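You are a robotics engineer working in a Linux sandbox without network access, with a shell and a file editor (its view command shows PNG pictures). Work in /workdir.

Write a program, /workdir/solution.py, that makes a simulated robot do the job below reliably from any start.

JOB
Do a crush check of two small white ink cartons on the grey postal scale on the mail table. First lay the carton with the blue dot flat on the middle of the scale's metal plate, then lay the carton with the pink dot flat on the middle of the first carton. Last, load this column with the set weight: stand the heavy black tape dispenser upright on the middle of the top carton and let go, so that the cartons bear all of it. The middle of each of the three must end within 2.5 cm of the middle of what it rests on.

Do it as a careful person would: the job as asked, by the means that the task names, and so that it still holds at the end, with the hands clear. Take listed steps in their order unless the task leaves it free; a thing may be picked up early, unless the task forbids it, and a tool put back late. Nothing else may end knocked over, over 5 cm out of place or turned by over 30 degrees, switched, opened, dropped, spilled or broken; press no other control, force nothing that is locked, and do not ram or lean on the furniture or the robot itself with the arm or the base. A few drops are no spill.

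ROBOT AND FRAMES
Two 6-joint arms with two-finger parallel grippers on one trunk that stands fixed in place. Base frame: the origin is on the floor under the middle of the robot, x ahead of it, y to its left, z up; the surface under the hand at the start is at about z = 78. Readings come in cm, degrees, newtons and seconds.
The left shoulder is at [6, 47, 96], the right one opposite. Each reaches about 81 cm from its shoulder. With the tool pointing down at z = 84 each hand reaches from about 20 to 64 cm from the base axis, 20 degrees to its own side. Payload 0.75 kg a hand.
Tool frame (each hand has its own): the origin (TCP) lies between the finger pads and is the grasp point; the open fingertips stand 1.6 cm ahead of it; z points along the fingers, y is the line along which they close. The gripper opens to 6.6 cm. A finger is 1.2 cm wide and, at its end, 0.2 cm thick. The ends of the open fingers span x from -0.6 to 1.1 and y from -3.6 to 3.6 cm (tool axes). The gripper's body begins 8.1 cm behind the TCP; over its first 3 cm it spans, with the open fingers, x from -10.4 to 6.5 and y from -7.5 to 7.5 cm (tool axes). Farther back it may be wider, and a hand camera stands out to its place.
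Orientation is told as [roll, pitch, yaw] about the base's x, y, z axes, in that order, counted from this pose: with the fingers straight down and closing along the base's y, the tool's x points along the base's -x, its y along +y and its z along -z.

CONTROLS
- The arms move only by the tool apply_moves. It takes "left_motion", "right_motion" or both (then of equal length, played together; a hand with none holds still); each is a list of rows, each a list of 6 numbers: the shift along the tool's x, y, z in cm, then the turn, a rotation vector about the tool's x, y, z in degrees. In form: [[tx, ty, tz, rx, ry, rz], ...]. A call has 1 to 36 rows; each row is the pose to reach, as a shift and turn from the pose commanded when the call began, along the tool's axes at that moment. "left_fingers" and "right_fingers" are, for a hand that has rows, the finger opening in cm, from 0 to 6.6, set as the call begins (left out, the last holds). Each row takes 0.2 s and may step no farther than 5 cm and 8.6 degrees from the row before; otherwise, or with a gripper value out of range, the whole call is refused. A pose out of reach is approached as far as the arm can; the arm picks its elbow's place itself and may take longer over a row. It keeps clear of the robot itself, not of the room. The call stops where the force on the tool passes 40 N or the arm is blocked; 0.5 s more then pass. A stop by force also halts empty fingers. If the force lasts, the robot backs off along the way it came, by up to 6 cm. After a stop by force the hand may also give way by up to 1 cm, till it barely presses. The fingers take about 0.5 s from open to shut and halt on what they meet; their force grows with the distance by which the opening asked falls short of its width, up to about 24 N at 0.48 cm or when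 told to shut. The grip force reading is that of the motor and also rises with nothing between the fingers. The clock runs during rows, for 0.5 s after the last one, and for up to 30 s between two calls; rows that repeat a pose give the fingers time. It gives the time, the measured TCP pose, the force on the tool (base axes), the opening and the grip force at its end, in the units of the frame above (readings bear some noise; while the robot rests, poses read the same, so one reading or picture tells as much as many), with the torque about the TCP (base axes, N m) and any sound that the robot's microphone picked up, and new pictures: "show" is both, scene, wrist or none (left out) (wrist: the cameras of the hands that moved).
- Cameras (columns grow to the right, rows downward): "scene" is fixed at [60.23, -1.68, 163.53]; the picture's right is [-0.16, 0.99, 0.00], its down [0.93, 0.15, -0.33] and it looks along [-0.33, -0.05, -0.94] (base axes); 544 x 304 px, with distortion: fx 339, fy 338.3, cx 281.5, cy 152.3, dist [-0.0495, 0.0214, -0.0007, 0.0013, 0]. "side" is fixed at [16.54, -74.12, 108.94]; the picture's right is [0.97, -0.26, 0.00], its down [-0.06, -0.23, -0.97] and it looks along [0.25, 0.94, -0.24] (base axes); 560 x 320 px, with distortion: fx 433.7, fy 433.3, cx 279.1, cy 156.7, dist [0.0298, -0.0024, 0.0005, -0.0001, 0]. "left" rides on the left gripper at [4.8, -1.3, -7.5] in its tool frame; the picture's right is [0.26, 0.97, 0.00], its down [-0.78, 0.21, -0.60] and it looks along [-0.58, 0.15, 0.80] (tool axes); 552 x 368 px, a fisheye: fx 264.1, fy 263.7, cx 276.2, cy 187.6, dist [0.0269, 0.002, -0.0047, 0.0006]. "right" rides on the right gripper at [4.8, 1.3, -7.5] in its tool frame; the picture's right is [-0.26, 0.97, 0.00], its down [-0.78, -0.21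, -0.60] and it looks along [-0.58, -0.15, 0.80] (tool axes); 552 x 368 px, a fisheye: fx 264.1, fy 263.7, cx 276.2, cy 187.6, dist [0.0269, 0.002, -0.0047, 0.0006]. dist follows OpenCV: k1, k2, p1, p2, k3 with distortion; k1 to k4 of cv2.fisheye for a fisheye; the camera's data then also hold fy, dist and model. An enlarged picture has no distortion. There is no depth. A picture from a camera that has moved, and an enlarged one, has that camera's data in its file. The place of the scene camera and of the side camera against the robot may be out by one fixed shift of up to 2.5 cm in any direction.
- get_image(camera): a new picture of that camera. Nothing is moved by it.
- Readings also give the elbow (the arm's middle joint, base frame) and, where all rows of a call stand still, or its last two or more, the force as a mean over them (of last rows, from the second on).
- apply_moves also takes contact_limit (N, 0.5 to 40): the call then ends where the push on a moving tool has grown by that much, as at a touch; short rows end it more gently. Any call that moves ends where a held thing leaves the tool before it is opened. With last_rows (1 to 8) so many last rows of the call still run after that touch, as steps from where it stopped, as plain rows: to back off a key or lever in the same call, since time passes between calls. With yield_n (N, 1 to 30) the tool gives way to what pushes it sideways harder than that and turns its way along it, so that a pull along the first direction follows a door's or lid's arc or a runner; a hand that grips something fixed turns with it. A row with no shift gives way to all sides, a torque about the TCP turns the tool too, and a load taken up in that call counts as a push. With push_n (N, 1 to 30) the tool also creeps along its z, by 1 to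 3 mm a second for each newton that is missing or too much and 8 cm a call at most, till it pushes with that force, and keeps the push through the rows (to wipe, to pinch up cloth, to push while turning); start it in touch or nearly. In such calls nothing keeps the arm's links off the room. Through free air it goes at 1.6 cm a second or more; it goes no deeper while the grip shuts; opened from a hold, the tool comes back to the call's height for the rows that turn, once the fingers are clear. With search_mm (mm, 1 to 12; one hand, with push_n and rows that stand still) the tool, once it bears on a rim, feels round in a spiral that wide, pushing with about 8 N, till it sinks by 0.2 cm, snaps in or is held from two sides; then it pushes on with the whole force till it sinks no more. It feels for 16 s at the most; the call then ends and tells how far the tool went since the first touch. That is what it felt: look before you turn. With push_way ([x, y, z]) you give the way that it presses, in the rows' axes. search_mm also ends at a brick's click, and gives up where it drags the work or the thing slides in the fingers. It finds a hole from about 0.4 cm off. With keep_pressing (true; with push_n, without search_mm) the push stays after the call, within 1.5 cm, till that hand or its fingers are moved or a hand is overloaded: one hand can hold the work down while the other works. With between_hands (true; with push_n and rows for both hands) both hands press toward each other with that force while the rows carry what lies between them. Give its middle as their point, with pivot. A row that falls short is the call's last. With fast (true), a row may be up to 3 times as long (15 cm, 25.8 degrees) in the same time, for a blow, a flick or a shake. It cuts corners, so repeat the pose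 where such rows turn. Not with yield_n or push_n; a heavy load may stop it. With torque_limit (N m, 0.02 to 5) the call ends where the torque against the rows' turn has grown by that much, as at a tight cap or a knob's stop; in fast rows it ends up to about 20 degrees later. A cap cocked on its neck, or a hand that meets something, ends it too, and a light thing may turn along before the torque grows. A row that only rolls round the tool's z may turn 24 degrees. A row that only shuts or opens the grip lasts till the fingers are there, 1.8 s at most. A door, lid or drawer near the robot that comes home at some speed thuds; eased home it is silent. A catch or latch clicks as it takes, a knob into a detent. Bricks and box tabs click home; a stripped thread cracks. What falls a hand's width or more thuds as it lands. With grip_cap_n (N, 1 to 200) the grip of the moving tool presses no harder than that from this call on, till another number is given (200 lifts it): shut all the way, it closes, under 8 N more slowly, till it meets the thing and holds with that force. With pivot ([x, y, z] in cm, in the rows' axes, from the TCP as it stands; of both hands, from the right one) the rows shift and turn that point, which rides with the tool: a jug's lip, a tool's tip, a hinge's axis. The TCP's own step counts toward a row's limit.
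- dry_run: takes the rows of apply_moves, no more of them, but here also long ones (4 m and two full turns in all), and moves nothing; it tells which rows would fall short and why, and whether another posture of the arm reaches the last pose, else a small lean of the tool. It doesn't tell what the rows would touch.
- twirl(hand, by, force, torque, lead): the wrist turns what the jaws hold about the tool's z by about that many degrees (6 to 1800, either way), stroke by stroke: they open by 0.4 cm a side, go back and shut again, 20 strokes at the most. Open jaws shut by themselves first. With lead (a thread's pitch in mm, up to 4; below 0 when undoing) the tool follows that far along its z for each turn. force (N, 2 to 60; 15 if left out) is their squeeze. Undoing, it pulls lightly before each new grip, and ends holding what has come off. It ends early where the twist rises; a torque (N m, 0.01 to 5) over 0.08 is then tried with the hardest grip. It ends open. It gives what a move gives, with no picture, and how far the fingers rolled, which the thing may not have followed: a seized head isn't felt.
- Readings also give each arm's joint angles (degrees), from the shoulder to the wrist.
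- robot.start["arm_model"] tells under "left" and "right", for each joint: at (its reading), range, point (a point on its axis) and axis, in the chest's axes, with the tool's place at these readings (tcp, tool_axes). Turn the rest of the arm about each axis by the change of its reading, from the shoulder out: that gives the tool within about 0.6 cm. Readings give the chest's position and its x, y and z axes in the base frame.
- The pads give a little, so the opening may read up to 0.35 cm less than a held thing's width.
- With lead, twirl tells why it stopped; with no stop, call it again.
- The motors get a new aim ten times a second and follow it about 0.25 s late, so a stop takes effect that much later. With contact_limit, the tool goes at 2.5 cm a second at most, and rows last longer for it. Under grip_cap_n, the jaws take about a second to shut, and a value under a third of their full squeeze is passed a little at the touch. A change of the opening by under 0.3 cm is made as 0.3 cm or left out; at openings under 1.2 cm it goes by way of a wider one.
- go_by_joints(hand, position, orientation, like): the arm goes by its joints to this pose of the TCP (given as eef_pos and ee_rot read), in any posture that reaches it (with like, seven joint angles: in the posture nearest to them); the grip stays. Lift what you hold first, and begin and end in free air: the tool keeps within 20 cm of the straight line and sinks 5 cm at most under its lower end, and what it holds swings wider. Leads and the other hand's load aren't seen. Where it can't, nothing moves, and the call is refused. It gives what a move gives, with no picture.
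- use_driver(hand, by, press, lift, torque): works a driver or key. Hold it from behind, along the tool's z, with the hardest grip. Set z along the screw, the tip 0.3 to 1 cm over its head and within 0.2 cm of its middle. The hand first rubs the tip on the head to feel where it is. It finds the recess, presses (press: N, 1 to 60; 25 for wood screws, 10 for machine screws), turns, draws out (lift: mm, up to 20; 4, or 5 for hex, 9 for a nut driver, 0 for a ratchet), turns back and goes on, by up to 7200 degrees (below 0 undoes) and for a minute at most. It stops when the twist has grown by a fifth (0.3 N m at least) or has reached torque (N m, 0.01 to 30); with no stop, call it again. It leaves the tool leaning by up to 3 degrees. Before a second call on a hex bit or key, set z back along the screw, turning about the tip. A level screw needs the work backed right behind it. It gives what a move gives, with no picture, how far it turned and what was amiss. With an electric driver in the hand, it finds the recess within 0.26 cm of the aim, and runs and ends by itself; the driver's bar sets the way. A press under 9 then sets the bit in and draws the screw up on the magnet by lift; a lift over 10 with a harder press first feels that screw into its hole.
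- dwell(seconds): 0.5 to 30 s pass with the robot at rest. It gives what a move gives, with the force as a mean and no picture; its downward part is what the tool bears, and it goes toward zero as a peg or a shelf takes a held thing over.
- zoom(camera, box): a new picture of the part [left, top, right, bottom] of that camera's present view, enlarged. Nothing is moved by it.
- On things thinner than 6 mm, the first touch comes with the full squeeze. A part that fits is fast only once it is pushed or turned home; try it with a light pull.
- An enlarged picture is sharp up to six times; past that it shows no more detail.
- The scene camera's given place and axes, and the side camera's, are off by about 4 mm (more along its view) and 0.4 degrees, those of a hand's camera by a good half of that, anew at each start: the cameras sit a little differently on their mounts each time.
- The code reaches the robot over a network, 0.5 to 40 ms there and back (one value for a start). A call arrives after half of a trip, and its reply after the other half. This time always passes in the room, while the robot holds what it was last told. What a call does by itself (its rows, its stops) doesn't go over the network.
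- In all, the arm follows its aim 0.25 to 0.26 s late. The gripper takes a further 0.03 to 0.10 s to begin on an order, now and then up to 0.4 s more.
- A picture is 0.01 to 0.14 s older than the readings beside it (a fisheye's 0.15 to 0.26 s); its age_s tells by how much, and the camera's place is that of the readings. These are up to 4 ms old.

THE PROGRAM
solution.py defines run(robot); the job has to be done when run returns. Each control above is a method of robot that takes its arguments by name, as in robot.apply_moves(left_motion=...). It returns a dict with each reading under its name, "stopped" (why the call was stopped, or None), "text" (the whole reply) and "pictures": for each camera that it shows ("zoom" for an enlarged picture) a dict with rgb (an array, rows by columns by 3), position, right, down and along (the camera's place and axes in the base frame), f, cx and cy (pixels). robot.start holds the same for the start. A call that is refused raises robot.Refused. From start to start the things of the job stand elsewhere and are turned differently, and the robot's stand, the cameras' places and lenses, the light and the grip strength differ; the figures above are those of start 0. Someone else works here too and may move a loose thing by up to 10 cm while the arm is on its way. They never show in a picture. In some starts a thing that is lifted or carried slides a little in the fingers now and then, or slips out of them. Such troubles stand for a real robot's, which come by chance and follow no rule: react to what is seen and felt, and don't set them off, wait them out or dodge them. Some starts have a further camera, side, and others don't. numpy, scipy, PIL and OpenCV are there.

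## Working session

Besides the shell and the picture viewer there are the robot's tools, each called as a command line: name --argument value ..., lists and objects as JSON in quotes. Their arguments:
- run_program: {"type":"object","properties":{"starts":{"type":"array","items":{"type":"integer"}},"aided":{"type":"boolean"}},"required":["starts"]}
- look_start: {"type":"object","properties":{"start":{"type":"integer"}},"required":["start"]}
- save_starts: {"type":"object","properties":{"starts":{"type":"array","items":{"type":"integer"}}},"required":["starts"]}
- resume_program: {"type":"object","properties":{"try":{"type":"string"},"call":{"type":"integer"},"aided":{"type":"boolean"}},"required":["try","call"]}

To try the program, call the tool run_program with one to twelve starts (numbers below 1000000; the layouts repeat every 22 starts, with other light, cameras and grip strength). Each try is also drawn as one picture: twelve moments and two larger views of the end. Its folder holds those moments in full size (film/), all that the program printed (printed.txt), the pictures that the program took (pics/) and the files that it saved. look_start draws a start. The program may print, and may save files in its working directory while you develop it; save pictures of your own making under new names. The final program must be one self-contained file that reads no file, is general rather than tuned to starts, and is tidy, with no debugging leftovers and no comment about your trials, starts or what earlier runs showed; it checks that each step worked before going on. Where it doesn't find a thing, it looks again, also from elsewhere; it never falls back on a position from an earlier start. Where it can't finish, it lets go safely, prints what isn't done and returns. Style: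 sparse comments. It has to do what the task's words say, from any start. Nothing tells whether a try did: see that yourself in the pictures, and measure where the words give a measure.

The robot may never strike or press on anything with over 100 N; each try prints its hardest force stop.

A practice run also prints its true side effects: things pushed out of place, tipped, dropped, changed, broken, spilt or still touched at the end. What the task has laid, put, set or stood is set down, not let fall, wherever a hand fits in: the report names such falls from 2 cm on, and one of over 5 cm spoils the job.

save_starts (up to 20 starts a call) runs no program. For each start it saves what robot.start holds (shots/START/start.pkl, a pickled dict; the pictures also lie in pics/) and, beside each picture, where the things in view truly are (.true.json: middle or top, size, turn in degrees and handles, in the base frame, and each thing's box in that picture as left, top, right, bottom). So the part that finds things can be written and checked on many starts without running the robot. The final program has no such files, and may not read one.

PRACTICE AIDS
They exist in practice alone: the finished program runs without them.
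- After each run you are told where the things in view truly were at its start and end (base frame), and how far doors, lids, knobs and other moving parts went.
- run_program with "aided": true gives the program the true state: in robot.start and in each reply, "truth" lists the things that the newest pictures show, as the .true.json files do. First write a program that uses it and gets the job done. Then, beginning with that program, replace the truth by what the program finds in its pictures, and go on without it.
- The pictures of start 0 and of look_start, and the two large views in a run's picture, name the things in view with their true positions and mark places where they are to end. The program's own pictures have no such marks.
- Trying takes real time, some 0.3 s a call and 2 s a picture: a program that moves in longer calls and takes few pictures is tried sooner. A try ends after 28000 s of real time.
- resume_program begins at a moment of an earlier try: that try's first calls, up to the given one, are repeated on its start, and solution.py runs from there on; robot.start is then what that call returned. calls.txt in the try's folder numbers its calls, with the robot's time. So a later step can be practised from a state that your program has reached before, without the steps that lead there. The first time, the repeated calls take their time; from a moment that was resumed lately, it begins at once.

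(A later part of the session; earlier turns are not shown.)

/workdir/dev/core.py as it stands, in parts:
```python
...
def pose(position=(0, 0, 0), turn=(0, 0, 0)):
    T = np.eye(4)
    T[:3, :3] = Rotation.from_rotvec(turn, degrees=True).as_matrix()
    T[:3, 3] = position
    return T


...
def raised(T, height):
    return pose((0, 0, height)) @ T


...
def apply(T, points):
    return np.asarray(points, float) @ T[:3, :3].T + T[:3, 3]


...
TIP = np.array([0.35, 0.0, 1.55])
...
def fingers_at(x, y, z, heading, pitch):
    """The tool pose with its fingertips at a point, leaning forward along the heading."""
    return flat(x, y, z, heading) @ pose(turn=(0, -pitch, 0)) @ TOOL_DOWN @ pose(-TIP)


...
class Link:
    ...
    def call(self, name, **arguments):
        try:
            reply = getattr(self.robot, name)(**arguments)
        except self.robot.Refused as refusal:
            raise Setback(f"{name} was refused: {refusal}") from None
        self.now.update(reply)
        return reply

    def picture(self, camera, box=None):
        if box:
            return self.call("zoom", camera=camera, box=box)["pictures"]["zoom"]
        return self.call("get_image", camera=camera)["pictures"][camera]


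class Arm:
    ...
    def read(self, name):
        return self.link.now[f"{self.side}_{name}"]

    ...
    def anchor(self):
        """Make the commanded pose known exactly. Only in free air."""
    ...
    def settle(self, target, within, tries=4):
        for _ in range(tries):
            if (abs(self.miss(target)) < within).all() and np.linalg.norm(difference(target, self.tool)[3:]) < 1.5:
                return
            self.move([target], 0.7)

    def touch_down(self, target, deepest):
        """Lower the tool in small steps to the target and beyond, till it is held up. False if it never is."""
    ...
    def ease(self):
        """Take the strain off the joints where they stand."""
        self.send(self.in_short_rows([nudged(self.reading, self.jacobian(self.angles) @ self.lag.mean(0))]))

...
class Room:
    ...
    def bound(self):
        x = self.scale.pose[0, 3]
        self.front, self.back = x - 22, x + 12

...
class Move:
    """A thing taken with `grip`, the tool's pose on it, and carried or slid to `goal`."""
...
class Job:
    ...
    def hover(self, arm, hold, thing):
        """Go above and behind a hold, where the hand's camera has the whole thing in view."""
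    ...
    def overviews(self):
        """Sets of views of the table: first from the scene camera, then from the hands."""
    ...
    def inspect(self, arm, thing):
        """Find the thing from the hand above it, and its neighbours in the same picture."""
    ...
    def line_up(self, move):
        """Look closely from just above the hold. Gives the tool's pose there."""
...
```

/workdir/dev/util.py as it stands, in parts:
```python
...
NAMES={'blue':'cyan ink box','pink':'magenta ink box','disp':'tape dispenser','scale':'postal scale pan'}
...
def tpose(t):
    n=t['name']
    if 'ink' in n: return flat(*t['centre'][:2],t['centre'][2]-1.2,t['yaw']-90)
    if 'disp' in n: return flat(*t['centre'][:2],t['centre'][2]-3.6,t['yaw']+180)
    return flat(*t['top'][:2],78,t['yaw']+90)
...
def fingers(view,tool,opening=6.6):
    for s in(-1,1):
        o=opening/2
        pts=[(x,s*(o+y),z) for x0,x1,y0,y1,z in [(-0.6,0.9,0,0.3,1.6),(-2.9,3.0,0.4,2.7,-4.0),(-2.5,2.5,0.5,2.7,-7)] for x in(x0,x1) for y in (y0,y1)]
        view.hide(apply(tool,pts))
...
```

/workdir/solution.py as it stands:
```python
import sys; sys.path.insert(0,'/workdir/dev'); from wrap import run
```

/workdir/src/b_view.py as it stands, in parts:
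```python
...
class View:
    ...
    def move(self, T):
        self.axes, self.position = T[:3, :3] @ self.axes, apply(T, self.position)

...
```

run_program --starts '[1,2,4]' --aided true

```text
start 1: the program ran to its end; ended at 474 s after 273 calls; force stops 4, the hardest at 40 N; side effects: none; picture: runs/011_start1/film.png
truly, at the start (base frame, cm): cyan ink box middle [39.9, -10.4, 79.2], turned 90.0 degrees; postal scale pan top [51.0, 17.0, 82.4], turned -90.0 degrees; magenta ink box middle [47.9, 0.1, 79.2], turned 90.0 degrees; tape dispenser middle [37.1, -21.3, 81.6], turned -180.0 degrees; postal scale unit switch middle [38.8, 10.0, 81.5], turned to -7.0 degrees (shut -7.0, open 7.0); disc duplicator check button middle [64.7, -17.3, 95.5], slid to -0.0 (shut 0.0, open 0.2); postal scale tare button middle [38.8, 22.2, 81.3], slid to -0.0 (shut 0.0, open 0.2); disc duplicator copy button middle [64.7, -14.0, 95.5], slid to -0.0 (shut 0.0, open 0.2); blunt pencil middle [52.0, -30.2, 78.4], turned -93.0 degrees; postal scale power button middle [38.8, 24.8, 81.3], slid to -0.0 (shut 0.0, open 0.2); blunt pencil middle [55.0, -30.2, 78.4], turned -84.0 degrees; scale pan middle [51.0, 17.0, 82.1], slid to 0.05 (shut -0.1, open 0.7); postal scale middle [48.0, 17.0, 79.5], turned -90.0 degrees; disc duplicator power switch middle [69.0, -17.0, 98.5], turned to -7.0 degrees (shut -7.0, open 7.0); duplicator master tray middle [70.7, -11.0, 87.3], slid to 0.0 (shut 0.0, open 14.5); duplicator copy tray middle [70.7, -11.0, 80.5], slid to 0.0 (shut 0.0, open 14.5)
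truly, at the end (base frame, cm): cyan ink box middle [52.3, 16.5, 83.5], turned -122.0 degrees; postal scale pan top [51.0, 17.0, 82.3], turned -90.0 degrees; magenta ink box middle [52.5, 16.4, 85.9], turned 59.0 degrees; tape dispenser middle [40.4, -1.6, 81.6], turned 174.0 degrees; coaster with transfer middle [40.0, -56.0, 78.2], turned -85.0 degrees; postal scale power button middle [38.8, 24.8, 81.3], slid to -0.0 (shut 0.0, open 0.2); postal scale tare button middle [38.8, 22.2, 81.3], slid to -0.0 (shut 0.0, open 0.2); coaster with transfer middle [40.0, -67.0, 78.2], turned -80.0 degrees; coaster heat press power switch middle [55.5, -49.0, 80.1], turned to -7.0 degrees (shut -7.0, open 7.0); blunt pencil middle [52.0, -30.2, 78.4], turned -93.0 degrees; blunt pencil middle [55.0, -30.2, 78.4], turned -84.0 degrees; postal scale middle [48.0, 17.0, 79.5], turned -90.0 degrees; postal scale unit switch middle [38.8, 10.0, 81.5], turned to -7.0 degrees (shut -7.0, open 7.0); scale pan middle [51.0, 17.0, 82.0], slid to 0.07 (shut -0.1, open 0.7)
truly, parts that move: postal scale unit switch turns from -7 (shut) to 7 (open) degrees: -7 at the start, -7 to -7 on the way, -7 at the end; disc duplicator check button slides from 0 (shut) to 2 (open) mm: -0 at the start, -0 to -0 on the way, -0 at the end; postal scale tare button slides from 0 (shut) to 2 (open) mm: -0 at the start, -0 to -0 on the way, -0 at the end; disc duplicator copy button slides from 0 (shut) to 2 (open) mm: -0 at the start, -0 to -0 on the way, -0 at the end; postal scale power button slides from 0 (shut) to 2 (open) mm: -0 at the start, -0 to -0 on the way, -0 at the end; scale pan slides from -1 (shut) to 7 (open) mm: 0.5 at the start, 0.5 to 3.7 on the way, 0.7 at the end; disc duplicator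 power switch turns from -7 (shut) to 7 (open) degrees: -7 at the start, -7 to -7 on the way, -7 at the end; duplicator master tray slides from 0 (shut) to 145 (open) mm: 0 at the start, 0 to 0 on the way, 0 at the end
relay: blue carton, right hand
stack: blue carton, left hand
the blue carton has shifted
slide: blue carton, left hand
stack: blue carton, left hand
stack: pink carton, left hand
relay: tape dispenser, right hand
the right arm stopped: stopped in row 6 (right hand): the held thing left the tool; the commanded pose is now the measured one
relay: tape dispenser, right hand
the right arm stopped: stopped in row 11 (right hand): the held thing left the tool; the commanded pose is now the measured one
relay: tape dispenser, right hand
the right arm stopped: stopped in row 8 (right hand): the held thing left the tool; the commanded pose is now the measured one
relay: tape dispenser, right hand
the right arm stopped: stopped in row 3 (right hand): the force on the tool passed its limit at 40 N (the readings are from after the stop); the commanded pose is now the measured one
the right arm stopped: stopped in row 6 (right hand): the force on the tool passed its limit at 40 N (the readings are from after the stop); the commanded pose is now the measured one
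the right arm stopped: stopped in row 5 (right hand): the force on the tool passed its limit at 40 N (the readings are from after the stop); the commanded pose is now the measured one
the right arm stopped: stopped in row 6 (right hand): the force on the tool passed its limit at 40 N (the readings are from after the stop); the commanded pose is now the measured one
the right arm stopped: stopped in row 5 (right hand): the held thing left the tool; the commanded pose is now the measured one
stack: tape dispenser, left hand
the tape dispenser has shifted
stack: tape dispenser, left hand
the tape dispenser has shifted
stack: tape dispenser, left hand
the tape dispenser has shifted
stack: tape dispenser, left hand
the tape dispenser has shifted
stack: tape dispenser, left hand
the tape dispenser has shifted
stack: tape dispenser, left hand
the tape dispenser has shifted
not done: the tape dispenser is not in place

start 2: the program ran to its end; ended at 419 s after 222 calls; force stops 0; side effects: none; picture: runs/011_start2/film.png
truly, at the start (base frame, cm): cyan ink box middle [33.7, -7.9, 79.2], turned 90.0 degrees; postal scale pan top [51.0, 17.0, 82.4], turned -90.0 degrees; magenta ink box middle [56.2, 2.2, 79.2], turned 90.0 degrees; tape dispenser middle [39.2, -20.2, 81.6], turned -180.0 degrees; postal scale unit switch middle [38.8, 10.0, 81.5], turned to -7.0 degrees (shut -7.0, open 7.0); postal scale tare button middle [38.8, 22.2, 81.3], slid to -0.0 (shut 0.0, open 0.2); postal scale power button middle [38.8, 24.8, 81.3], slid to -0.0 (shut 0.0, open 0.2); scale pan middle [51.0, 17.0, 82.1], slid to 0.05 (shut -0.1, open 0.7); postal scale middle [48.0, 17.0, 79.5], turned -90.0 degrees; disc duplicator copy button middle [64.7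, -14.0, 95.5], slid to -0.0 (shut 0.0, open 0.2); disc duplicator check button middle [64.7, -17.3, 95.5], slid to -0.0 (shut 0.0, open 0.2); blunt pencil middle [52.0, -30.2, 78.4], turned -93.0 degrees; label printer print button middle [71.6, 18.0, 86.8], slid to -0.0 (shut 0.0, open 0.2); disc duplicator power switch middle [69.0, -17.0, 98.5], turned to -7.0 degrees (shut -7.0, open 7.0); mail table far left drawer middle [48.3, -2.3, 65.6], slid to 0.0 (shut 0.0, open 35.2)
truly, at the end (base frame, cm): cyan ink box middle [52.1, 16.5, 83.5], turned 57.0 degrees; postal scale pan top [51.0, 17.0, 82.3], turned -90.0 degrees; magenta ink box middle [56.5, 2.4, 79.2], turned 90.0 degrees; tape dispenser middle [36.8, -10.3, 81.6], turned -119.0 degrees; coaster with transfer middle [40.0, -56.0, 78.2], turned -85.0 degrees; postal scale power button middle [38.8, 24.8, 81.3], slid to -0.0 (shut 0.0, open 0.2); postal scale tare button middle [38.8, 22.2, 81.3], slid to -0.0 (shut 0.0, open 0.2); coaster with transfer middle [40.0, -67.0, 78.2], turned -80.0 degrees; coaster heat press power switch middle [55.5, -49.0, 80.1], turned to -7.0 degrees (shut -7.0, open 7.0); blunt pencil middle [52.0, -30.2, 78.4], turned -93.0 degrees; blunt pencil middle [55.0, -30.2, 78.4], turned -84.0 degrees; postal scale middle [48.0, 17.0, 79.5], turned -90.0 degrees; postal scale unit switch middle [38.8, 10.0, 81.5], turned to -7.0 degrees (shut -7.0, open 7.0); scale pan middle [51.0, 17.0, 82.0], slid to 0.06 (shut -0.1, open 0.7)
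truly, parts that move: postal scale unit switch turns from -7 (shut) to 7 (open) degrees: -7 at the start, -7 to -7 on the way, -7 at the end; postal scale tare button slides from 0 (shut) to 2 (open) mm: -0 at the start, -0 to -0 on the way, -0 at the end; postal scale power button slides from 0 (shut) to 2 (open) mm: -0 at the start, -0 to -0 on the way, -0 at the end; scale pan slides from -1 (shut) to 7 (open) mm: 0.5 at the start, 0.5 to 2.5 on the way, 0.6 at the end; disc duplicator copy button slides from 0 (shut) to 2 (open) mm: -0 at the start, -0 to -0 on the way, -0 at the end; disc duplicator check button slides from 0 (shut) to 2 (open) mm: -0 at the start, -0 to -0 on the way, -0 at the end; label printer print button slides from 0 (shut) to 2 (open) mm: -0 at the start, -0 to -0 on the way, -0 at the end; disc duplicator power switch turns from -7 (shut) to 7 (open) degrees: -7 at the start, -7 to -7 on the way, -7 at the end
stack: blue carton, left hand
slide: pink carton, right hand
relay: tape dispenser, right hand
the right arm stopped: stopped in row 20 (right hand): the held thing left the tool; the commanded pose is now the measured one
relay: tape dispenser, right hand
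the tape dispenser has shifted
relay: tape dispenser, right hand
the tape dispenser has shifted
relay: tape dispenser, right hand
the tape dispenser has shifted
relay: tape dispenser, right hand
the tape dispenser has shifted
relay: tape dispenser, right hand
the tape dispenser has shifted
relay: tape dispenser, right hand
the tape dispenser has shifted
relay: tape dispenser, right hand
the tape dispenser has shifted
relay: tape dispenser, right hand
the tape dispenser has shifted
relay: tape dispenser, right hand
the tape dispenser has shifted
relay: tape dispenser, right hand
the tape dispenser has shifted
relay: tape dispenser, right hand
the tape dispenser has shifted
relay: tape dispenser, right hand
the tape dispenser has shifted
relay: tape dispenser, right hand
the tape dispenser has shifted
relay: tape dispenser, right hand
the tape dispenser has shifted
not done: the pink carton is not in place, the tape dispenser is not in place

start 4: the program ran to its end; ended at 405 s after 229 calls; force stops 0; side effects: none; picture: runs/011_start4/film.png
truly, at the start (base frame, cm): cyan ink box middle [33.5, 0.7, 79.2], turned 90.0 degrees; postal scale pan top [51.0, 22.0, 82.4], turned -90.0 degrees; magenta ink box middle [51.6, 0.6, 79.2], turned 90.0 degrees; tape dispenser middle [54.5, -9.1, 81.6], turned -180.0 degrees; postal scale unit switch middle [38.8, 15.0, 81.5], turned to -7.0 degrees (shut -7.0, open 7.0); postal scale tare button middle [38.8, 27.2, 81.3], slid to -0.0 (shut 0.0, open 0.2); scale pan middle [51.0, 22.0, 82.1], slid to 0.05 (shut -0.1, open 0.7); postal scale middle [48.0, 22.0, 79.5], turned -90.0 degrees; postal scale power button middle [38.8, 29.8, 81.3], slid to -0.0 (shut 0.0, open 0.2); blunt pencil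 middle [52.0, -25.2, 78.4], turned -93.0 degrees; disc duplicator check button middle [64.7, -12.3, 95.5], slid to -0.0 (shut 0.0, open 0.2); disc duplicator copy button middle [64.7, -9.0, 95.5], slid to -0.0 (shut 0.0, open 0.2); blunt pencil middle [55.0, -25.2, 78.4], turned -84.0 degrees; mail table far left drawer middle [48.3, 2.7, 65.6], slid to 0.0 (shut 0.0, open 35.2); label printer print button middle [71.6, 23.0, 86.8], slid to -0.0 (shut 0.0, open 0.2); disc duplicator power switch middle [69.0, -12.0, 98.5], turned to -7.0 degrees (shut -7.0, open 7.0)
truly, at the end (base frame, cm): cyan ink box middle [51.1, 21.3, 83.5], turned 60.0 degrees; postal scale pan top [51.0, 22.0, 82.3], turned -90.0 degrees; magenta ink box middle [50.6, 21.4, 85.9], turned 60.0 degrees; tape dispenser middle [54.5, -9.1, 81.6], turned -180.0 degrees; coaster with transfer middle [40.0, -51.0, 78.2], turned -85.0 degrees; postal scale power button middle [38.8, 29.8, 81.3], slid to -0.0 (shut 0.0, open 0.2); postal scale tare button middle [38.8, 27.2, 81.3], slid to -0.0 (shut 0.0, open 0.2); coaster with transfer middle [40.0, -62.0, 78.2], turned -80.0 degrees; coaster heat press power switch middle [55.5, -44.0, 80.1], turned to -7.0 degrees (shut -7.0, open 7.0); postal scale unit switch middle [38.8, 15.0, 81.5], turned to -7.0 degrees (shut -7.0, open 7.0); postal scale middle [48.0, 22.0, 79.5], turned -90.0 degrees; scale pan middle [51.0, 22.0, 82.0], slid to 0.07 (shut -0.1, open 0.7); blunt pencil middle [52.0, -25.2, 78.4], turned -93.0 degrees; blunt pencil middle [55.0, -25.2, 78.4], turned -84.0 degrees
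truly, parts that move: postal scale unit switch turns from -7 (shut) to 7 (open) degrees: -7 at the start, -7 to -7 on the way, -7 at the end; postal scale tare button slides from 0 (shut) to 2 (open) mm: -0 at the start, -0 to -0 on the way, -0 at the end; scale pan slides from -1 (shut) to 7 (open) mm: 0.5 at the start, 0.5 to 3.1 on the way, 0.7 at the end; postal scale power button slides from 0 (shut) to 2 (open) mm: -0 at the start, -0 to -0 on the way, -0 at the end; disc duplicator check button slides from 0 (shut) to 2 (open) mm: -0 at the start, -0 to -0 on the way, -0 at the end; disc duplicator copy button slides from 0 (shut) to 2 (open) mm: -0 at the start, -0 to -0 on the way, -0 at the end; mail table far left drawer slides from 0 (shut) to 352 (open) mm: 0 at the start, 0 to 0 on the way, 0 at the end; label printer print button slides from 0 (shut) to 2 (open) mm: -0 at the start, -0 to -0 on the way, -0 at the end
stack: blue carton, left hand
stack: pink carton, left hand
relay: tape dispenser, right hand
the tape dispenser has shifted
relay: tape dispenser, right hand
the tape dispenser has shifted
relay: tape dispenser, right hand
the tape dispenser has shifted
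relay: tape dispenser, right hand
the tape dispenser has shifted
relay: tape dispenser, right hand
the tape dispenser has shifted
relay: tape dispenser, right hand
the tape dispenser has shifted
relay: tape dispenser, right hand
the tape dispenser has shifted
relay: tape dispenser, right hand
the tape dispenser has shifted
relay: tape dispenser, right hand
the tape dispenser has shifted
relay: tape dispenser, right hand
the tape dispenser has shifted
relay: tape dispenser, right hand
the tape dispenser has shifted
relay: tape dispenser, right hand
the tape dispenser has shifted
relay: tape dispenser, right hand
the tape dispenser has shifted
relay: tape dispenser, right hand
the tape dispenser has shifted
relay: tape dispenser, right hand
the tape dispenser has shifted
not done: the tape dispenser is not in place
```

```bash
cd /workdir; cat > dev/lg.sh <<'E'
#!/bin/sh
# lg.sh RUN START from to : log lines between call numbers
f=$(ls -d /workdir/runs/$(printf %03d $1)_start$2)/log.txt
awk -v a=$3 -v b=$4 '/^  #/{n=substr($1,2)+0} n>=a&&n<=b' $f | sed -E 's/ +/ /g; s/\[ /[/g; s/ \]/]/g; s/; the commanded pose.*//; s/\(the readings are[^)]*\)//; s/tape dispenser/disp/g; s/ carton//g; s/ mount.*//; s/ lag \[.*//; s/\{.camera.: //' | cut -c1-150
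E
chmod +x dev/lg.sh; grep -n "PRINT" runs/011_start1/log.txt | cut -c1-90 | head -12; grep -n -B1 "PRINT" runs/011_start4/log.txt | head -12 | cut -c1-140; awk '/PRINT relay: tape/{f=1} f' runs/011_start1/log.txt | sed -E 's/ +/ /g; s/ mount.*//' | cut -c1-150 | head -64
```

```text
37:PRINT relay: blue carton, right hand
79:PRINT stack: blue carton, left hand
85:PRINT the blue carton has shifted
106:PRINT slide: blue carton, left hand
135:PRINT stack: blue carton, left hand
183:PRINT stack: pink carton, left hand
236:PRINT relay: tape dispenser, right hand
255:PRINT the right arm stopped: stopped in row 6 (right hand): the held thing left the to
284:PRINT relay: tape dispenser, right hand
306:PRINT the right arm stopped: stopped in row 11 (right hand): the held thing left the t
335:PRINT relay: tape dispenser, right hand
354:PRINT the right arm stopped: stopped in row 8 (right hand): the held thing left the to
35-plan stack blue carton left x0.0 z0.6 p20 h0 c0.0 from (33.2,1.2,77.6 y0 t0.0) to (50.9,22.1,82.0 y-29 t0.0)
36:PRINT stack: blue carton, left hand
--
84-plan stack pink carton left x0.0 z0.6 p28 h0 c1.0 from (51.7,1.1,77.6 y0 t0.0) to (50.9,21.9,84.8 y-29 t0.0)
85:PRINT stack: pink carton, left hand
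--
137-plan relay tape dispenser right x0.4 z0.7 p28 h0 c2.0 from (53.9,-8.2,78.0 y-0 t0.0) to (41.7,0.7,78.0 y0 t0.0)
138:PRINT relay: tape dispenser, right hand
--
150-    best tape dispenser: (54.2,-7.9,77.8 y-0 t1.1) m0.17 r0.59 t1.0 s0.77  TRUE(54.5,-9.1,78.0 y0 t0)@67
151:PRINT the tape dispenser has shifted
--
PRINT relay: tape dispenser, right hand
TAKE
LINE_UP
 #103 187.5s r 12r [ 37.17 -20.9 85.65] F[1. 2.8 6.5] o6.59 
 #104 zoom {'camera': 'right', 'box': [78, 0, 414, 269]}
 best tape dispenser: (36.8,-20.7,78.0 y-2 t0.4) m0.95 r0.96 t1.0 s0.95 TRUE(37.1,-21.3,78.0 y0 t0)@104
 error right [-2.02 1.04 -2.38] -> (36.8,-20.7,78.0 y-2 t0.0)
 #105 188.9s r 4r [ 37.23 -20.79 84.55] F[ -9.7 -10.3 3.9] o6.59 
 #106 190.4s r 5r [ 37.28 -20.5 83.12] F[1.3 2.4 6. ] o6.59 
 #107 192.0s r 5r [ 37.31 -20.75 81.64] F[2.6 2.4 7.2] o6.59 
 #108 193.5s r 5r [ 37.4 -20.79 80.34] F[3.1 2.1 5.9] o6.59 
 #109 zoom {'camera': 'right', 'box': [0, 0, 456, 362]}
 best tape dispenser: (36.7,-20.6,78.1 y-2 t0.6) m0.50 r0.77 t1.0 s0.83 TRUE(37.1,-21.3,78.0 y0 t0)@109
 error right [-2.44 0.64 -2.13] -> (36.7,-20.6,78.1 y-2 t0.0)
 fingers 0
 #110 195.6s r 5r [ 37.37 -20.75 80.32] F[ 0. -1.2 6. ] o5.78 
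 #111 197.2s r 5r [ 36.87 -21.21 80.93] F[ -1. -1.4 -18.1] o5.78 
SET_DOWN
 #112 198.9s r 17r [ 37.42 -20.36 84.59] F[10. 10.4 0.2] o1.55 stopped in row 6 (right hand): the held thing left the tool; the commanded pose is now 
PRINT the right arm stopped: stopped in row 6 (right hand): the held thing left the tool; the commanded pose is now the measured one
RECOVER
LOWER_AND_LET_GO
 #113 200.0s r 3r [ 37.44 -20.6 84.43] F[5.4 6.4 6.2] o1.53 
 #114 201.1s r 3r [ 37.55 -20.46 84.42] F[-2.8 -5.6 12.2] o1.53 
 #115 202.2s r 3r [ 37.59 -20.42 84.38] F[-11.4 -14.2 26.4] o1.53 
 touch True 4.11 miss [-1.04 -0.17 -3.98] lag [[-0.1, -2.8, -0.6, -0.5, -0.4, -0.1], [0.1, -0.8, 0.2, -0.0, 0.1, 0.7]]
 #116 203.0s r 1r [ 37.55 -20.47 84.5 ] F[ 12.9 13.3 -10.3] o1.53 
 fingers 6.6
 #117 204.9s r 5r [ 37.75 -20.39 85.23] F[ 9.5 10. -3.2] o6.57 
 #118 207.8s r 12r [ 37.67 -20.48 92.14] F[-0.7 -1.4 -9.4] o6.57 
 #119 210.6s r 11r [ 37.68 -20.44 98.82] F[-1.1 -0.8 -9.1] o6.57 
 #120 211.3s r 0r [ 37.46 -20.65 99.02] F[-8.9 -8.4 -6.2] o6.57 
SURVEY
 #121 214.3s r 12r [ 25.41 -44.95 104.46] F[11.1 2.6 3.8] o6.57 
 #122 zoom {'camera': 'scene', 'box': [81, 26, 300, 237]}
 #123 zoom {'camera': 'scene', 'box': [123, 76, 354, 304]}
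 #124 zoom {'camera': 'scene', 'box': [171, 131, 413, 304]}
 search tape dispenser z78.0: (38.8,-21.5,78.3 y-174 t0.0) m0.87 r0.53 s1.00 TRUE(36.7,-21.4,78.0 y-0 t0)@124
 search tape dispenser z78.0: (38.8,-22.3,78.0 y179 t0.2) m0.68 r0.62 s1.00 TRUE(36.7,-21.4,78.0 y-0 t0)@124
 search tape dispenser z78.0: (53.3,-23.7,77.9 y96 t0.1) m0.64 r0.16 s0.89 TRUE(36.7,-21.4,78.0 y-0 t0)@124
APPROACH
plan relay tape dispenser right x0.4 z0.7 p12 h180 c1.7 from (38.7,-21.7,78.0 y-174 t0.0) to (39.8,-0.5,78.0 y-180 t0.0)
 #125 224.9s r 19r [ 34.83 -22.15 90.77] F[3.4 1.6 6.8] o6.57 
 #126 get_image {'camera': 'right'}
 search tape dispenser z78.0: (36.6,-21.0,78.0 y-3 t0.8) m0.95 r0.93 s0.76 TRUE(36.7,-21.4,78.0 y-0 t0)@126
 error right [-1.76 1.11 -2.12] -> (36.5,-20.8,78.0 y-3 t0.0)
 fit scale: (51.4,17.5,77.8 y-1 t0.0) m0.00 r0.00 s0.00 TRUE(51.0,17.0,78.0 y0 t0)@126
plan relay tape dispenser right x0.4 z0.7 p12 h0 c1.9 from (36.5,-20.8,78.0 y-3 t0.0) to (39.8,-0.5,78.0 y0 t0.0)
PRINT relay: tape dispenser, right hand
TAKE
LINE_UP
 #127 228.9s r 12r [ 36.95 -20.76 85.8 ] F[2.9 2. 6.4] o6.57 
 #128 zoom {'camera': 'right', 'box': [74, 0, 414, 269]}
 best tape dispenser: (36.4,-20.7,78.0 y-2 t0.4) m0.93 r0.94 t1.0 s0.95 TRUE(36.7,-21.4,78.0 y-0 t0)@128
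 error right [-2.18 1.11 -2.4 ] -> (36.4,-20.8,78.0 y-3 t0.0)
 #129 230.3s r 4r [ 36.95 -20.93 84.6 ] F[1.9 3.7 7.4] o6.57 
 #130 231.4s r 3r [ 36.81 -20.96 84.56] F[ 3.8 1.7 -0.9] o6.57 
 #131 232.6s r 3r [ 37.26 -20.62 84.86] F[-7.2 -6.5 -3.5] o6.57 
 #132 233.7s r 3r [ 36.91 -21.03 84.55] F[ 8. 7.3 -2.1] o6.57 
 #133 235.2s r 5r [ 36.78 -20.9 82.93] F[3.5 0.7 7. ] o6.57 
 #134 236.8s r 5r [ 36.96 -20.85 81.67] F[2.1 4.3 6.4] o6.57 
 #135 238.3s r 5r [ 36.92 -20.89 80.24] F[3.2 2.3 6.7] o6.57 
 #136 zoom {'camera': 'right', 'box': [0, 0, 459, 364]}
 best tape dispenser: (36.3,-20.7,78.1 y-3 t0.6) m0.42 r0.80 t1.0 s0.83 TRUE(36.7,-21.4,78.0 y-0 t0)@136
```

```bash
cd /workdir; dev/lg.sh 11 1 137 141 | grep -v "^ *search"; echo; dev/lg.sh 11 1 160 164| grep -v "^ *search"; echo; dev/lg.sh 11 1 180 205 | grep -v "^ *search"| head -70; echo START2; awk '/PRINT slide: pink/{f=1} f' runs/011_start2/log.txt | sed -E 's/ +/ /g; s/ mount.*//' | cut -c1-150 | head -62
```

```text
 #137 240.4s r 5r [36.9 -20.89 80.21] F[-3.9 -3.5 5.8] o5.78 
 #138 241.9s r 5r [36.62 -21.13 80.71] F[-2. -0.6 -18.2] o5.78 
SET_DOWN
 #139 245.2s r 17r [38.79 -8.71 84.05] F[6.8 8.2 0.5] o0.84 stopped in row 11 (right hand): the held thing left the tool
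PRINT the right arm stopped: stopped in row 11 (right hand): the held thing left the tool
RECOVER
LOWER_AND_LET_GO
 #140 246.3s r 3r [38.84 -8.69 83.95] F[6.4 8.6 6.4] o0.82 
 #141 247.4s r 3r [38.87 -8.63 83.84] F[-3.1 -6.2 6.5] o0.80 

 #160 zoom 'right', 'box': [0, 0, 457, 364]}
 best disp: (38.2,-15.2,78.1 y14 t1.7) m0.55 r0.69 t1.0 s0.91 TRUE(38.7,-15.7,78.0 y13 t0)@160
 error right [-1.88 2.62 2.24] -> (38.1,-15.2,78.1 y14 t0.0)
 fingers 0
 #161 283.3s r 5r [38.76 -15.02 80.31] F[3.7 3.8 9.6] o5.78 
 #162 284.8s r 5r [38.45 -15.34 80.66] F[-3.1 -2.4 -15.7] o5.78 
SET_DOWN
 #163 286.9s r 14r [39.15 -10.83 84.34] F[13.1 17.3 1.7] o1.62 stopped in row 8 (right hand): the held thing left the tool
PRINT the right arm stopped: stopped in row 8 (right hand): the held thing left the tool
RECOVER
LOWER_AND_LET_GO
 #164 288.1s r 3r [39.16 -10.94 84.37] F[11. 16.1 7.8] o1.60 

 #180 321.5s r 5r [38.39 -10.58 82.97] F[3.1 4.4 5.4] o6.59 
 #181 323.1s r 5r [38.39 -10.59 81.57] F[3.1 3.4 5.8] o6.59 
 #182 324.6s r 5r [38.3 -10.7 80.17] F[-2.5 -4.3 3.7] o6.59 
 #183 zoom 'right', 'box': [0, 0, 478, 367]}
 best disp: (37.9,-10.7,78.1 y13 t0.5) m0.58 r0.78 t1.0 s0.89 TRUE(38.3,-11.4,78.0 y12 t0)@183
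 error right [-2.28 1.32 1.75] -> (37.9,-10.7,78.1 y14 t0.0)
 fingers 0
 #184 327.1s r 5r [38.3 -10.68 80.03] F[2.3 3.6 8.3] o5.78 
 #185 328.6s r 5r [38.02 -10.96 80.29] F[-1.3 -2.4 -15.7] o5.78 
SET_DOWN
 #186 331.5s r 12r [40.36 -0.99 83.88] F[-14. -25.9 1.9] o5.78 
 #187 get_image 'right'}
 best disp: (39.7,-1.2,78.1 y3 t2.2) m0.80 r0.87 t1.0 s0.80 TRUE(40.0,-1.7,78.1 y1 t2)@187
 load True moved [1.04 -0.22 3.63] [1.01 0.1 -3.13]
 #188 334.8s r 6r [40.42 -0.58 84.08] F[-7.4 -10.5 -7.1] o5.78 
 #189 336.1s r 4r [40.42 -0.77 83.91] F[13.5 22.2 -5.3] o5.78 
 #190 337.4s r 4r [40.23 -0.7 83.92] F[16.8 24.1 -10.2] o5.78 
 #191 338.8s r 4r [40.64 -0.43 84.7] F[1.8 3. -17.4] o5.78 
 #192 340.1s r 3r [40.56 -0.65 84.38] F[-9.5 -15.6 -4.3] o5.78 stopped in row 3 (right hand): the force on the tool passed its limit at 40 N 
PRINT the right arm stopped: stopped in row 3 (right hand): the force on the tool passed its limit at 40 N 
RECOVER
 #193 342.0s r 6r [40.39 -0.71 84.88] F[-2.6 -3.8 -3.6] o5.78 stopped in row 6 (right hand): the force on the tool passed its limit at 40 N 
PRINT the right arm stopped: stopped in row 6 (right hand): the force on the tool passed its limit at 40 N 
RECOVER
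 #194 343.7s r 6r [40.42 -0.69 85.91] F[16.7 23.8 -22.2] o5.78 
 #195 344.6s r 0r [40.19 -0.99 85.77] F[4.1 3.6 0.1] o5.78 
SET_DOWN
 #196 346.5s r 5r [40.11 -1.18 85.72] F[-1.5 -2.1 -2.9] o5.78 stopped in row 5 (right hand): the force on the tool passed its limit at 40 N 
PRINT the right arm stopped: stopped in row 5 (right hand): the force on the tool passed its limit at 40 N 
RECOVER
 #197 348.2s r 6r [39.78 -1.46 86.14] F[15.1 23.9 -25.4] o5.78 
 #198 349.1s r 0r [39.55 -1.83 85.74] F[-5.2 -9.5 -2.3] o5.78 
SET_DOWN
 #199 351.3s r 6r [40.21 -1.09 87.15] F[-4.1 -7.2 -4.] o5.78 stopped in row 6 (right hand): the force on the tool passed its limit at 40 N 
PRINT the right arm stopped: stopped in row 6 (right hand): the force on the tool passed its limit at 40 N 
RECOVER
 #200 353.0s r 6r [39.9 -1.54 87.5] F[16.3 23.4 -24.] o5.78 
 #201 353.9s r 0r [39.7 -1.81 87.35] F[2.2 1.6 0.1] o5.78 
PUT_ASIDE
SET_DOWN
 #202 356.6s r 5r [40.66 -0.48 89.2] F[-3.3 -5.5 -1.4] o0.00 stopped in row 5 (right hand): the held thing left the tool
PRINT the right arm stopped: stopped in row 5 (right hand): the held thing left the tool
RECOVER
 #203 359.6s r 12r [40.7 -0.29 98.4] F[-2.4 -3.4 -9.1] o0.00 
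 #204 360.4s r 0r [40.62 -0.47 98.53] F[-15.6 -25.4 -8.6] o0.00 
 fingers 6.6
 #205 362.3s r 5r [40.64 -0.44 98.52] F[-14.8 -23.9 -8.1] o6.59 
SURVEY
START2
PRINT slide: pink carton, right hand
SLIDE
LINE_UP
 #36 72.3s r 15r [56.06 0.39 83.91] F[4.8 4.4 5.3] o6.60 
 #37 73.5s r 3r [56.02 0.41 84. ] F[-6.7 -7.6 -3.5] o6.60 
 #38 74.6s r 3r [56.15 0.64 84.34] F[-8.3 -8.1 -4.5] o6.60 
 #39 zoom {'camera': 'right', 'box': [153, 0, 415, 210]}
 best pink carton: (56.7,1.3,78.0 y2 t0.7) m1.00 r0.94 t1.0 s0.95 TRUE(56.2,2.2,78.0 y0 t0)@39
 error right [-0.48 -1.52 -0.87] -> (56.8,1.3,78.0 y-0 t0.0)
 fingers 0
 #40 76.6s r 5r [56.21 0.73 84.51] F[ 6.4 5.3 -3.2] o0.00 
 #41 78.1s r 5r [56.21 0.77 82.6 ] F[-19. -15. 2.8] o0.00 
 #42 79.2s r 3r [56.1 0.66 82.21] F[-3. -1.3 6.7] o0.00 
 #43 80.3s r 3r [56.24 0.74 82.19] F[-18. -16.7 8.6] o0.00 
 #44 81.5s r 3r [56.46 0.91 82.15] F[2.2 3.1 8.7] o0.00 
 #45 82.6s r 3r [56.51 0.81 82.11] F[-0.6 -0.9 13.7] o0.00 
 touch True 0.35 miss [-0.5 -0.15 -0.02] lag [[-0.2, -1.7, -0.7, 0.4, -0.2, -0.9], [0.1, -0.5, 0.1, 0.9, 0.2, -0.1]]
 #46 88.1s r 24r [43.91 -4.74 80.48] F[ 8.9 9.8 -12.7] o0.00 
 #47 90.2s r 8r [43.61 -4.42 83.44] F[ 0.9 -1.7 -8.6] o0.00 
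 fingers 6.6
 #48 92.2s r 5r [43.67 -4.4 83.56] F[ 2.9 2. -6. ] o6.60 
APPROACH
plan stack pink carton left x0.0 z0.6 p35 h0 c1.4 from (44.7,-3.8,78.0 y-0 t0.0) to (51.4,14.7,84.8 y-32 t0.0)
 #49 97.3s r 23r [ 25.24 -45.03 104.99] F[11.3 2.6 5. ] o6.60 
 #50 103.0s l 26r [36.81 -3.75 87.7 ] F[-1.7 4.4 4.2] o6.60 
 #51 get_image {'camera': 'left'}
 search pink carton z78.0: (57.4,3.1,78.6 y-0 t2.3) m1.00 r0.98 s1.00 TRUE(56.5,2.4,78.0 y0 t0)@51
 error left [ 0.95 -0.42 -3.71] -> (57.0,3.1,77.8 y-0 t0.0)
 fit scale: (51.3,17.5,77.9 y-0 t0.8) m1.00 r0.90 s0.64 TRUE(51.0,17.0,78.0 y0 t0)@51
plan relay tape dispenser right x0.4 z0.7 p12 h0 c4.2 from (39.0,-21.0,78.0 y3 t0.0) to (36.2,-7.2,78.0 y75 t0.0)
 #52 111.8s l 23r [ 25.19 45.01 104.64] F[11.2 -2.7 2.5] o6.60 
 #53 116.4s r 20r [ 35.72 -21.21 91.05] F[3.2 1.2 8.1] o6.60 
 #54 get_image {'camera': 'right'}
 search tape dispenser z78.0: (38.9,-20.6,77.7 y-1 t0.9) m0.95 r0.85 s0.88 TRUE(39.2,-20.2,78.0 y0 t0)@54
 error right [-0.97 -2.3 3.12] -> (39.0,-20.5,77.7 y3 t0.0)
 fit scale: (51.5,14.8,78.1 y1 t0.0) m0.00 r0.00 s0.00 TRUE(51.0,17.0,78.0 y0 t0)@54
plan relay tape dispenser right x0.4 z0.7 p12 h0 c4.2 from (39.0,-20.5,77.7 y3 t0.0) to (36.2,-7.2,78.0 y75 t0.0)
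PRINT relay: tape dispenser, right hand
TAKE
LINE_UP
 #55 121.8s r 12r [ 39.5 -20.44 85.44] F[2.7 2.1 6.1] o6.60 
 #56 zoom {'camera': 'right', 'box': [72, 0, 415, 270]}
 best tape dispenser: (39.1,-20.8,77.8 y3 t0.4) m0.98 r0.98 t1.0 s0.94 TRUE(39.2,-20.2,78.0 y0 t0)@56
 error right [-0.89 -2.71 3.45] -> (39.2,-20.8,77.8 y3 t0.0)
 #57 123.2s r 4r [ 39.59 -20.65 84.47] F[1.5 2.3 6.4] o6.60 
 #58 124.7s r 5r [ 39.58 -20.83 82.8 ] F[2.4 3.2 6.1] o6.60 
 #59 126.2s r 5r [ 39.58 -20.83 81.43] F[2.2 2.8 6.6] o6.60 
 #60 127.8s r 5r [ 39.55 -20.84 79.98] F[-2.4 -0.3 5.1] o6.60 
 #61 zoom {'camera': 'right', 'box': [0, 0, 468, 368]}
 best tape dispenser: (39.2,-20.9,78.0 y2 t0.2) m0.50 r0.70 t1.0 s0.84 TRUE(39.2,-20.2,78.0 y0 t0)@61
 error right [-0.7 -2.71 4.06] -> (39.2,-20.9,78.0 y3 t0.0)
 fingers 0
 #62 129.8s r 5r [ 39.55 -20.81 79.96] F[-3.3 0.1 7. ] o5.76 
 #63 131.3s r 5r [ 39.07 -21.19 80.51] F[ -0.8 -0.7 -19. ] o5.76 
SET_DOWN
 #64 136.3s r 25r [37.18 -9.44 84.34] F[4.2 5.3 1.6] o1.52 stopped in row 20 (right hand): the held thing left the tool; the commanded pose is now the
PRINT the right arm stopped: stopped in row 20 (right hand): the held thing left the tool; the commanded pose is now the measured one
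RECOVER
LOWER_AND_LET_GO
 #65 137.4s r 3r [37.19 -9.43 84.33] F[ 1.5 -0.3 5.9] o1.52 
 #66 138.5s r 3r [37.39 -9.31 84.28] F[-0.5 -2. 12.5] o1.52 
 #67 139.6s r 3r [37.6 -9.42 84.2 ] F[ 1.1 -3.5 25.1] o1.52 
```

```bash
cd /workdir; cat > dev/exp2.py <<'E'
from util import *
import wrap
def run(robot):
    job=Job(robot); room=job.room; L,R=job.arms; G={}
    def upd():
        for t in job.link.now.get('truth',[]):
            for k,n in NAMES.items():
                if t['name']==n: G[k]=t
    upd(); next(job.overviews()); upd()
    for th,k in zip(room.things,('scale','blue','pink','disp')): th.pose=tpose(G[k]); th.lost=False
    room.bound(); job.stacker=L; D=room.layers[2]; arm=R
    print(G['disp'])
    def report(tag):
        job.link.picture('right'); upd(); t=G['disp']
        print(f"  {tag} t{job.link.now['time']:.1f} tipz {apply(arm.tool,TIP)[2]-78:.2f} F{np.array(arm.read('ft_force'))} M{np.array(arm.read('moment'))} o{arm.read('opening')} g{arm.read('grip_force')} | {t['centre']} tilt {t['tilt']} foot {t.get('foot_top_z')}")
    for x,z,p in HOLDS:
      try:
        print('hold',x,z,p)
        grip=fingers_at(x,0,z,0,p); job.hover(arm,D.pose@grip,D); job.inspect(arm,D)
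        target=job.line_up(Move('relay',arm,D,grip,None,0))
        arm.settle(raised(target,4.3-z+.8),(.4,.12,.4)); arm.move([target],.6); arm.settle(target,(.4,.25,.25),2)
        arm.fingers(0); report('shut'); base=arm.tool
        for h in (1.5,3):
            arm.move([raised(base,h)],0.3); report(f'up{h}')
        job.link.call('dwell',seconds=4); report('dwell')
        arm.move([raised(arm.tool,-.5)],.3,learn=False); report('down')
        arm.touch_down(base,1); arm.ease()
      except Setback as e: print(str(e)[:90]); report('stop')
      arm.fingers(6.6); arm.move([raised(arm.tool,6)],1); arm.anchor()
HOLDS=[(0.4,0.7,12),(0.4,2.6,4),(-1.5,2.0,4),(2.0,1.5,4)]
E
echo "import sys; sys.path.insert(0,'/workdir/dev'); from exp2 import run" > solution.py; grep -il "disp" runs/00[3-7]*/printed.txt
```

```text
runs/006_start16/printed.txt
```

run_program --starts '[0]' --aided true

```text
start 0: the program ran to its end; ended at 155 s after 114 calls; force stops 0; side effects: none; picture: runs/012_start0/film.png
truly, at the start (base frame, cm): cyan ink box middle [38.6, -12.2, 79.2], turned 90.0 degrees; postal scale pan top [51.0, 12.0, 82.4], turned -90.0 degrees; magenta ink box middle [36.0, -4.0, 79.2], turned 90.0 degrees; tape dispenser middle [39.5, -29.1, 81.6], turned -180.0 degrees; postal scale unit switch middle [38.8, 5.0, 81.5], turned to -7.0 degrees (shut -7.0, open 7.0); postal scale tare button middle [38.8, 17.2, 81.3], slid to -0.0 (shut 0.0, open 0.2); disc duplicator check button middle [64.7, -22.3, 95.5], slid to -0.0 (shut 0.0, open 0.2); disc duplicator copy button middle [64.7, -19.0, 95.5], slid to -0.0 (shut 0.0, open 0.2); postal scale power button middle [38.8, 19.8, 81.3], slid to -0.0 (shut 0.0, open 0.2); disc duplicator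 power switch middle [69.0, -22.0, 98.5], turned to -7.0 degrees (shut -7.0, open 7.0); scale pan middle [51.0, 12.0, 82.1], slid to 0.05 (shut -0.1, open 0.7); postal scale middle [48.0, 12.0, 79.5], turned -90.0 degrees; blunt pencil middle [52.0, -35.2, 78.4], turned -93.0 degrees; blunt pencil middle [55.0, -35.2, 78.4], turned -84.0 degrees; duplicator master tray middle [70.7, -16.0, 87.3], slid to 0.0 (shut 0.0, open 14.5); disc duplicator middle [75.5, -16.0, 88.0], turned -90.0 degrees
truly, at the end (base frame, cm): cyan ink box middle [38.6, -12.2, 79.2], turned 90.0 degrees; postal scale pan top [51.0, 12.0, 82.4], turned -90.0 degrees; magenta ink box middle [36.0, -4.0, 79.2], turned 90.0 degrees; tape dispenser middle [39.2, -29.3, 81.6], turned -180.0 degrees; blunt pencil middle [52.0, -35.2, 78.4], turned -93.0 degrees; blunt pencil middle [55.0, -35.2, 78.4], turned -84.0 degrees; disc duplicator check button middle [64.7, -22.3, 95.5], slid to -0.0 (shut 0.0, open 0.2); disc duplicator copy button middle [64.7, -19.0, 95.5], slid to -0.0 (shut 0.0, open 0.2); coaster heat press power switch middle [55.5, -54.0, 80.1], turned to -7.0 degrees (shut -7.0, open 7.0); disc duplicator power switch middle [69.0, -22.0, 98.5], turned to -7.0 degrees (shut -7.0, open 7.0); mail table far left drawer middle [48.3, -7.2, 65.6], slid to 0.0 (shut 0.0, open 35.2); duplicator master tray middle [70.7, -16.0, 87.3], slid to 0.0 (shut 0.0, open 14.5); duplicator copy tray middle [70.7, -16.0, 80.5], slid to 0.0 (shut 0.0, open 14.5); coaster with transfer middle [40.0, -61.0, 78.2], turned -85.0 degrees; postal scale unit switch middle [38.8, 5.0, 81.5], turned to -7.0 degrees (shut -7.0, open 7.0); shavings tray middle [76.3, -36.0, 79.6], slid to 0.0 (shut 0.0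, open 6.8)
truly, parts that move: postal scale unit switch turns from -7 (shut) to 7 (open) degrees: -7 at the start, -7 to -7 on the way, -7 at the end; postal scale tare button slides from 0 (shut) to 2 (open) mm: -0 at the start, -0 to -0 on the way, -0 at the end; disc duplicator check button slides from 0 (shut) to 2 (open) mm: -0 at the start, -0 to -0 on the way, -0 at the end; disc duplicator copy button slides from 0 (shut) to 2 (open) mm: -0 at the start, -0 to -0 on the way, -0 at the end; postal scale power button slides from 0 (shut) to 2 (open) mm: -0 at the start, -0 to -0 on the way, -0 at the end; disc duplicator power switch turns from -7 (shut) to 7 (open) degrees: -7 at the start, -7 to -7 on the way, -7 at the end; scale pan slides from -1 (shut) to 7 (open) mm: 0.5 at the start, 0.5 to 0.5 on the way, 0.5 at the end; duplicator master tray slides from 0 (shut) to 145 (open) mm: 0 at the start, 0 to 0 on the way, 0 at the end

  shut t21.6 tipz 0.55 F[-2.8 -0.1  7.3] M[-0.25 -0.09 -0.07] o5.78 g24.0 | [39.5, -29.1, 81.6] tilt 0 foot [78.0, 85.2]
  up1.5 t24.2 tipz 0.89 F[  0.3  -0.7 -18.7] M[ 0.2  -0.32  0.09] o5.78 g24.1 | [39.0, -29.4, 81.9] tilt 1 foot [78.2, 85.6]
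  up3 t27.5 tipz 3.46 F[  0.3  -0.3 -18.6] M[ 0.22 -0.35  0.09] o5.78 g24.5 | [39.4, -29.2, 84.5] tilt 1 foot [80.8, 88.2]
  dwell t32.0 tipz 3.67 F[  2.2   0.1 -16.9] M[ 0.17 -0.29  0.12] o5.78 g24.0 | [39.6, -29.1, 84.7] tilt 1 foot [81.0, 88.5]
  down t33.4 tipz 3.15 F[2.7 2.  1.6] M[-0.19  0.36 -0.1 ] o5.78 g23.7 | [39.6, -29.0, 84.2] tilt 1 foot [80.4, 88.0]
hold 0.4 2.6 4
  shut t58.9 tipz 2.43 F[-1.1  0.3  8.2] M[ 0.04  0.18 -0.01] o5.78 g24.1 | [39.5, -29.1, 81.6] tilt 0 foot [78.0, 85.2]
  up1.5 t61.5 tipz 3.26 F[ -0.3  -0.5 -18.5] M[ 0.15 -0.45  0.04] o5.78 g24.4 | [39.2, -29.3, 82.5] tilt 1 foot [78.7, 86.2]
  up3 t64.4 tipz 5.44 F[  0.7  -0.7 -18.3] M[ 0.16 -0.43  0.08] o5.78 g23.5 | [39.4, -29.1, 84.6] tilt 0 foot [81.0, 88.3]
  dwell t68.9 tipz 5.65 F[  2.9   1.  -17.3] M[ 0.11 -0.35  0.09] o5.78 g24.7 | [39.6, -29.1, 84.8] tilt 0 foot [81.2, 88.5]
  down t70.3 tipz 4.95 F[ 1.  -0.2  0.7] M[-0.09  0.25 -0.05] o5.78 g24.4 | [39.4, -29.2, 84.1] tilt 0 foot [80.5, 87.8]
hold -1.5 2.0 4
  shut t95.4 tipz 1.92 F[0.6 0.2 7.6] M[-0.22  0.22 -0.12] o5.78 g23.8 | [39.3, -29.3, 81.6] tilt 0 foot [78.0, 85.2]
  up1.5 t98.0 tipz 2.75 F[  0.1   0.1 -19.1] M[ 0.24 -0.26  0.03] o5.78 g23.8 | [39.1, -29.5, 82.4] tilt 1 foot [78.7, 86.2]
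  up3 t100.9 tipz 4.99 F[ -0.1  -0.5 -19.1] M[ 0.13 -0.34  0.06] o5.78 g24.7 | [39.3, -29.3, 84.7] tilt 0 foot [81.0, 88.3]
  dwell t105.4 tipz 5.21 F[  7.9   4.9 -14.3] M[-0.21  0.31  0.08] o5.78 g23.9 | [39.4, -29.2, 84.9] tilt 0 foot [81.3, 88.5]
  down t106.7 tipz 4.60 F[2.  1.6 2.1] M[-0.18  0.46 -0.06] o5.78 g23.8 | [39.3, -29.2, 84.3] tilt 0 foot [80.6, 87.9]
hold 2.0 1.5 4
  shut t131.2 tipz 1.24 F[0.6 0.9 7.2] M[-0.32  0.22 -0.2 ] o5.78 g23.5 | [39.3, -29.3, 81.6] tilt 0 foot [78.0, 85.2]
  up1.5 t133.7 tipz 2.22 F[  0.1  -0.7 -17.7] M[ 0.16 -0.51  0.08] o5.78 g23.9 | [39.1, -29.4, 82.6] tilt 0 foot [78.9, 86.2]
  up3 t136.5 tipz 4.23 F[ -0.1   0.7 -18.8] M[ 0.17 -0.53  0.11] o5.78 g23.7 | [39.2, -29.2, 84.6] tilt 0 foot [81.0, 88.2]
  dwell t141.0 tipz 4.46 F[  2.8   1.7 -15.7] M[ 0.14 -0.46  0.1 ] o5.78 g23.8 | [39.4, -29.2, 84.8] tilt 0 foot [81.1, 88.4]
  down t142.3 tipz 3.68 F[1.4 0.5 1.7] M[-0.16  0.25 -0.04] o5.78 g24.0 | [39.2, -29.3, 84.0] tilt 0 foot [80.4, 87.7]
```

```bash
cd /workdir; head -3 runs/012_start0/printed.txt | cut -c1-400; python - <<'E'
p='dev/exp2.py'; s=open(p).read()
s=s.replace("    print(G['disp'])\n","")
s=s.replace("        job.link.call('dwell',seconds=4); report('dwell')\n","        job.link.call('dwell',seconds=3); report('dwell')\n        arm.move([pose((0,-5,3))@base,raised(base,3)],2); report('carry')\n")
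s=s.replace("""        arm.move([raised(arm.tool,-.5)],.3,learn=False); report('down')\n""","")
s=s.replace(" M{np.array(arm.read('moment'))}","").replace("{t['centre']} tilt","tilt")
s=s.replace("HOLDS=[(0.4,0.7,12),(0.4,2.6,4),(-1.5,2.0,4),(2.0,1.5,4)]","HOLDS=[(0.4,0.7,12),(0.4,2.6,4),(0.4,1.5,12)]")
open(p,'w').write(s)
E
```

```text
{'name': 'tape dispenser', 'centre': [39.5, -29.1, 81.6], 'size': [15.0, 5.8, 7.2], 'yaw': -180.0, 'tilt': 0, 'foot_top_z': [78.0, 85.2]}
hold 0.4 0.7 12
  shut t21.6 tipz 0.55 F[-2.8 -0.1  7.3] M[-0.25 -0.09 -0.07] o5.78 g24.0 | [39.5, -29.1, 81.6] tilt 0 foot [78.0, 85.2]
```

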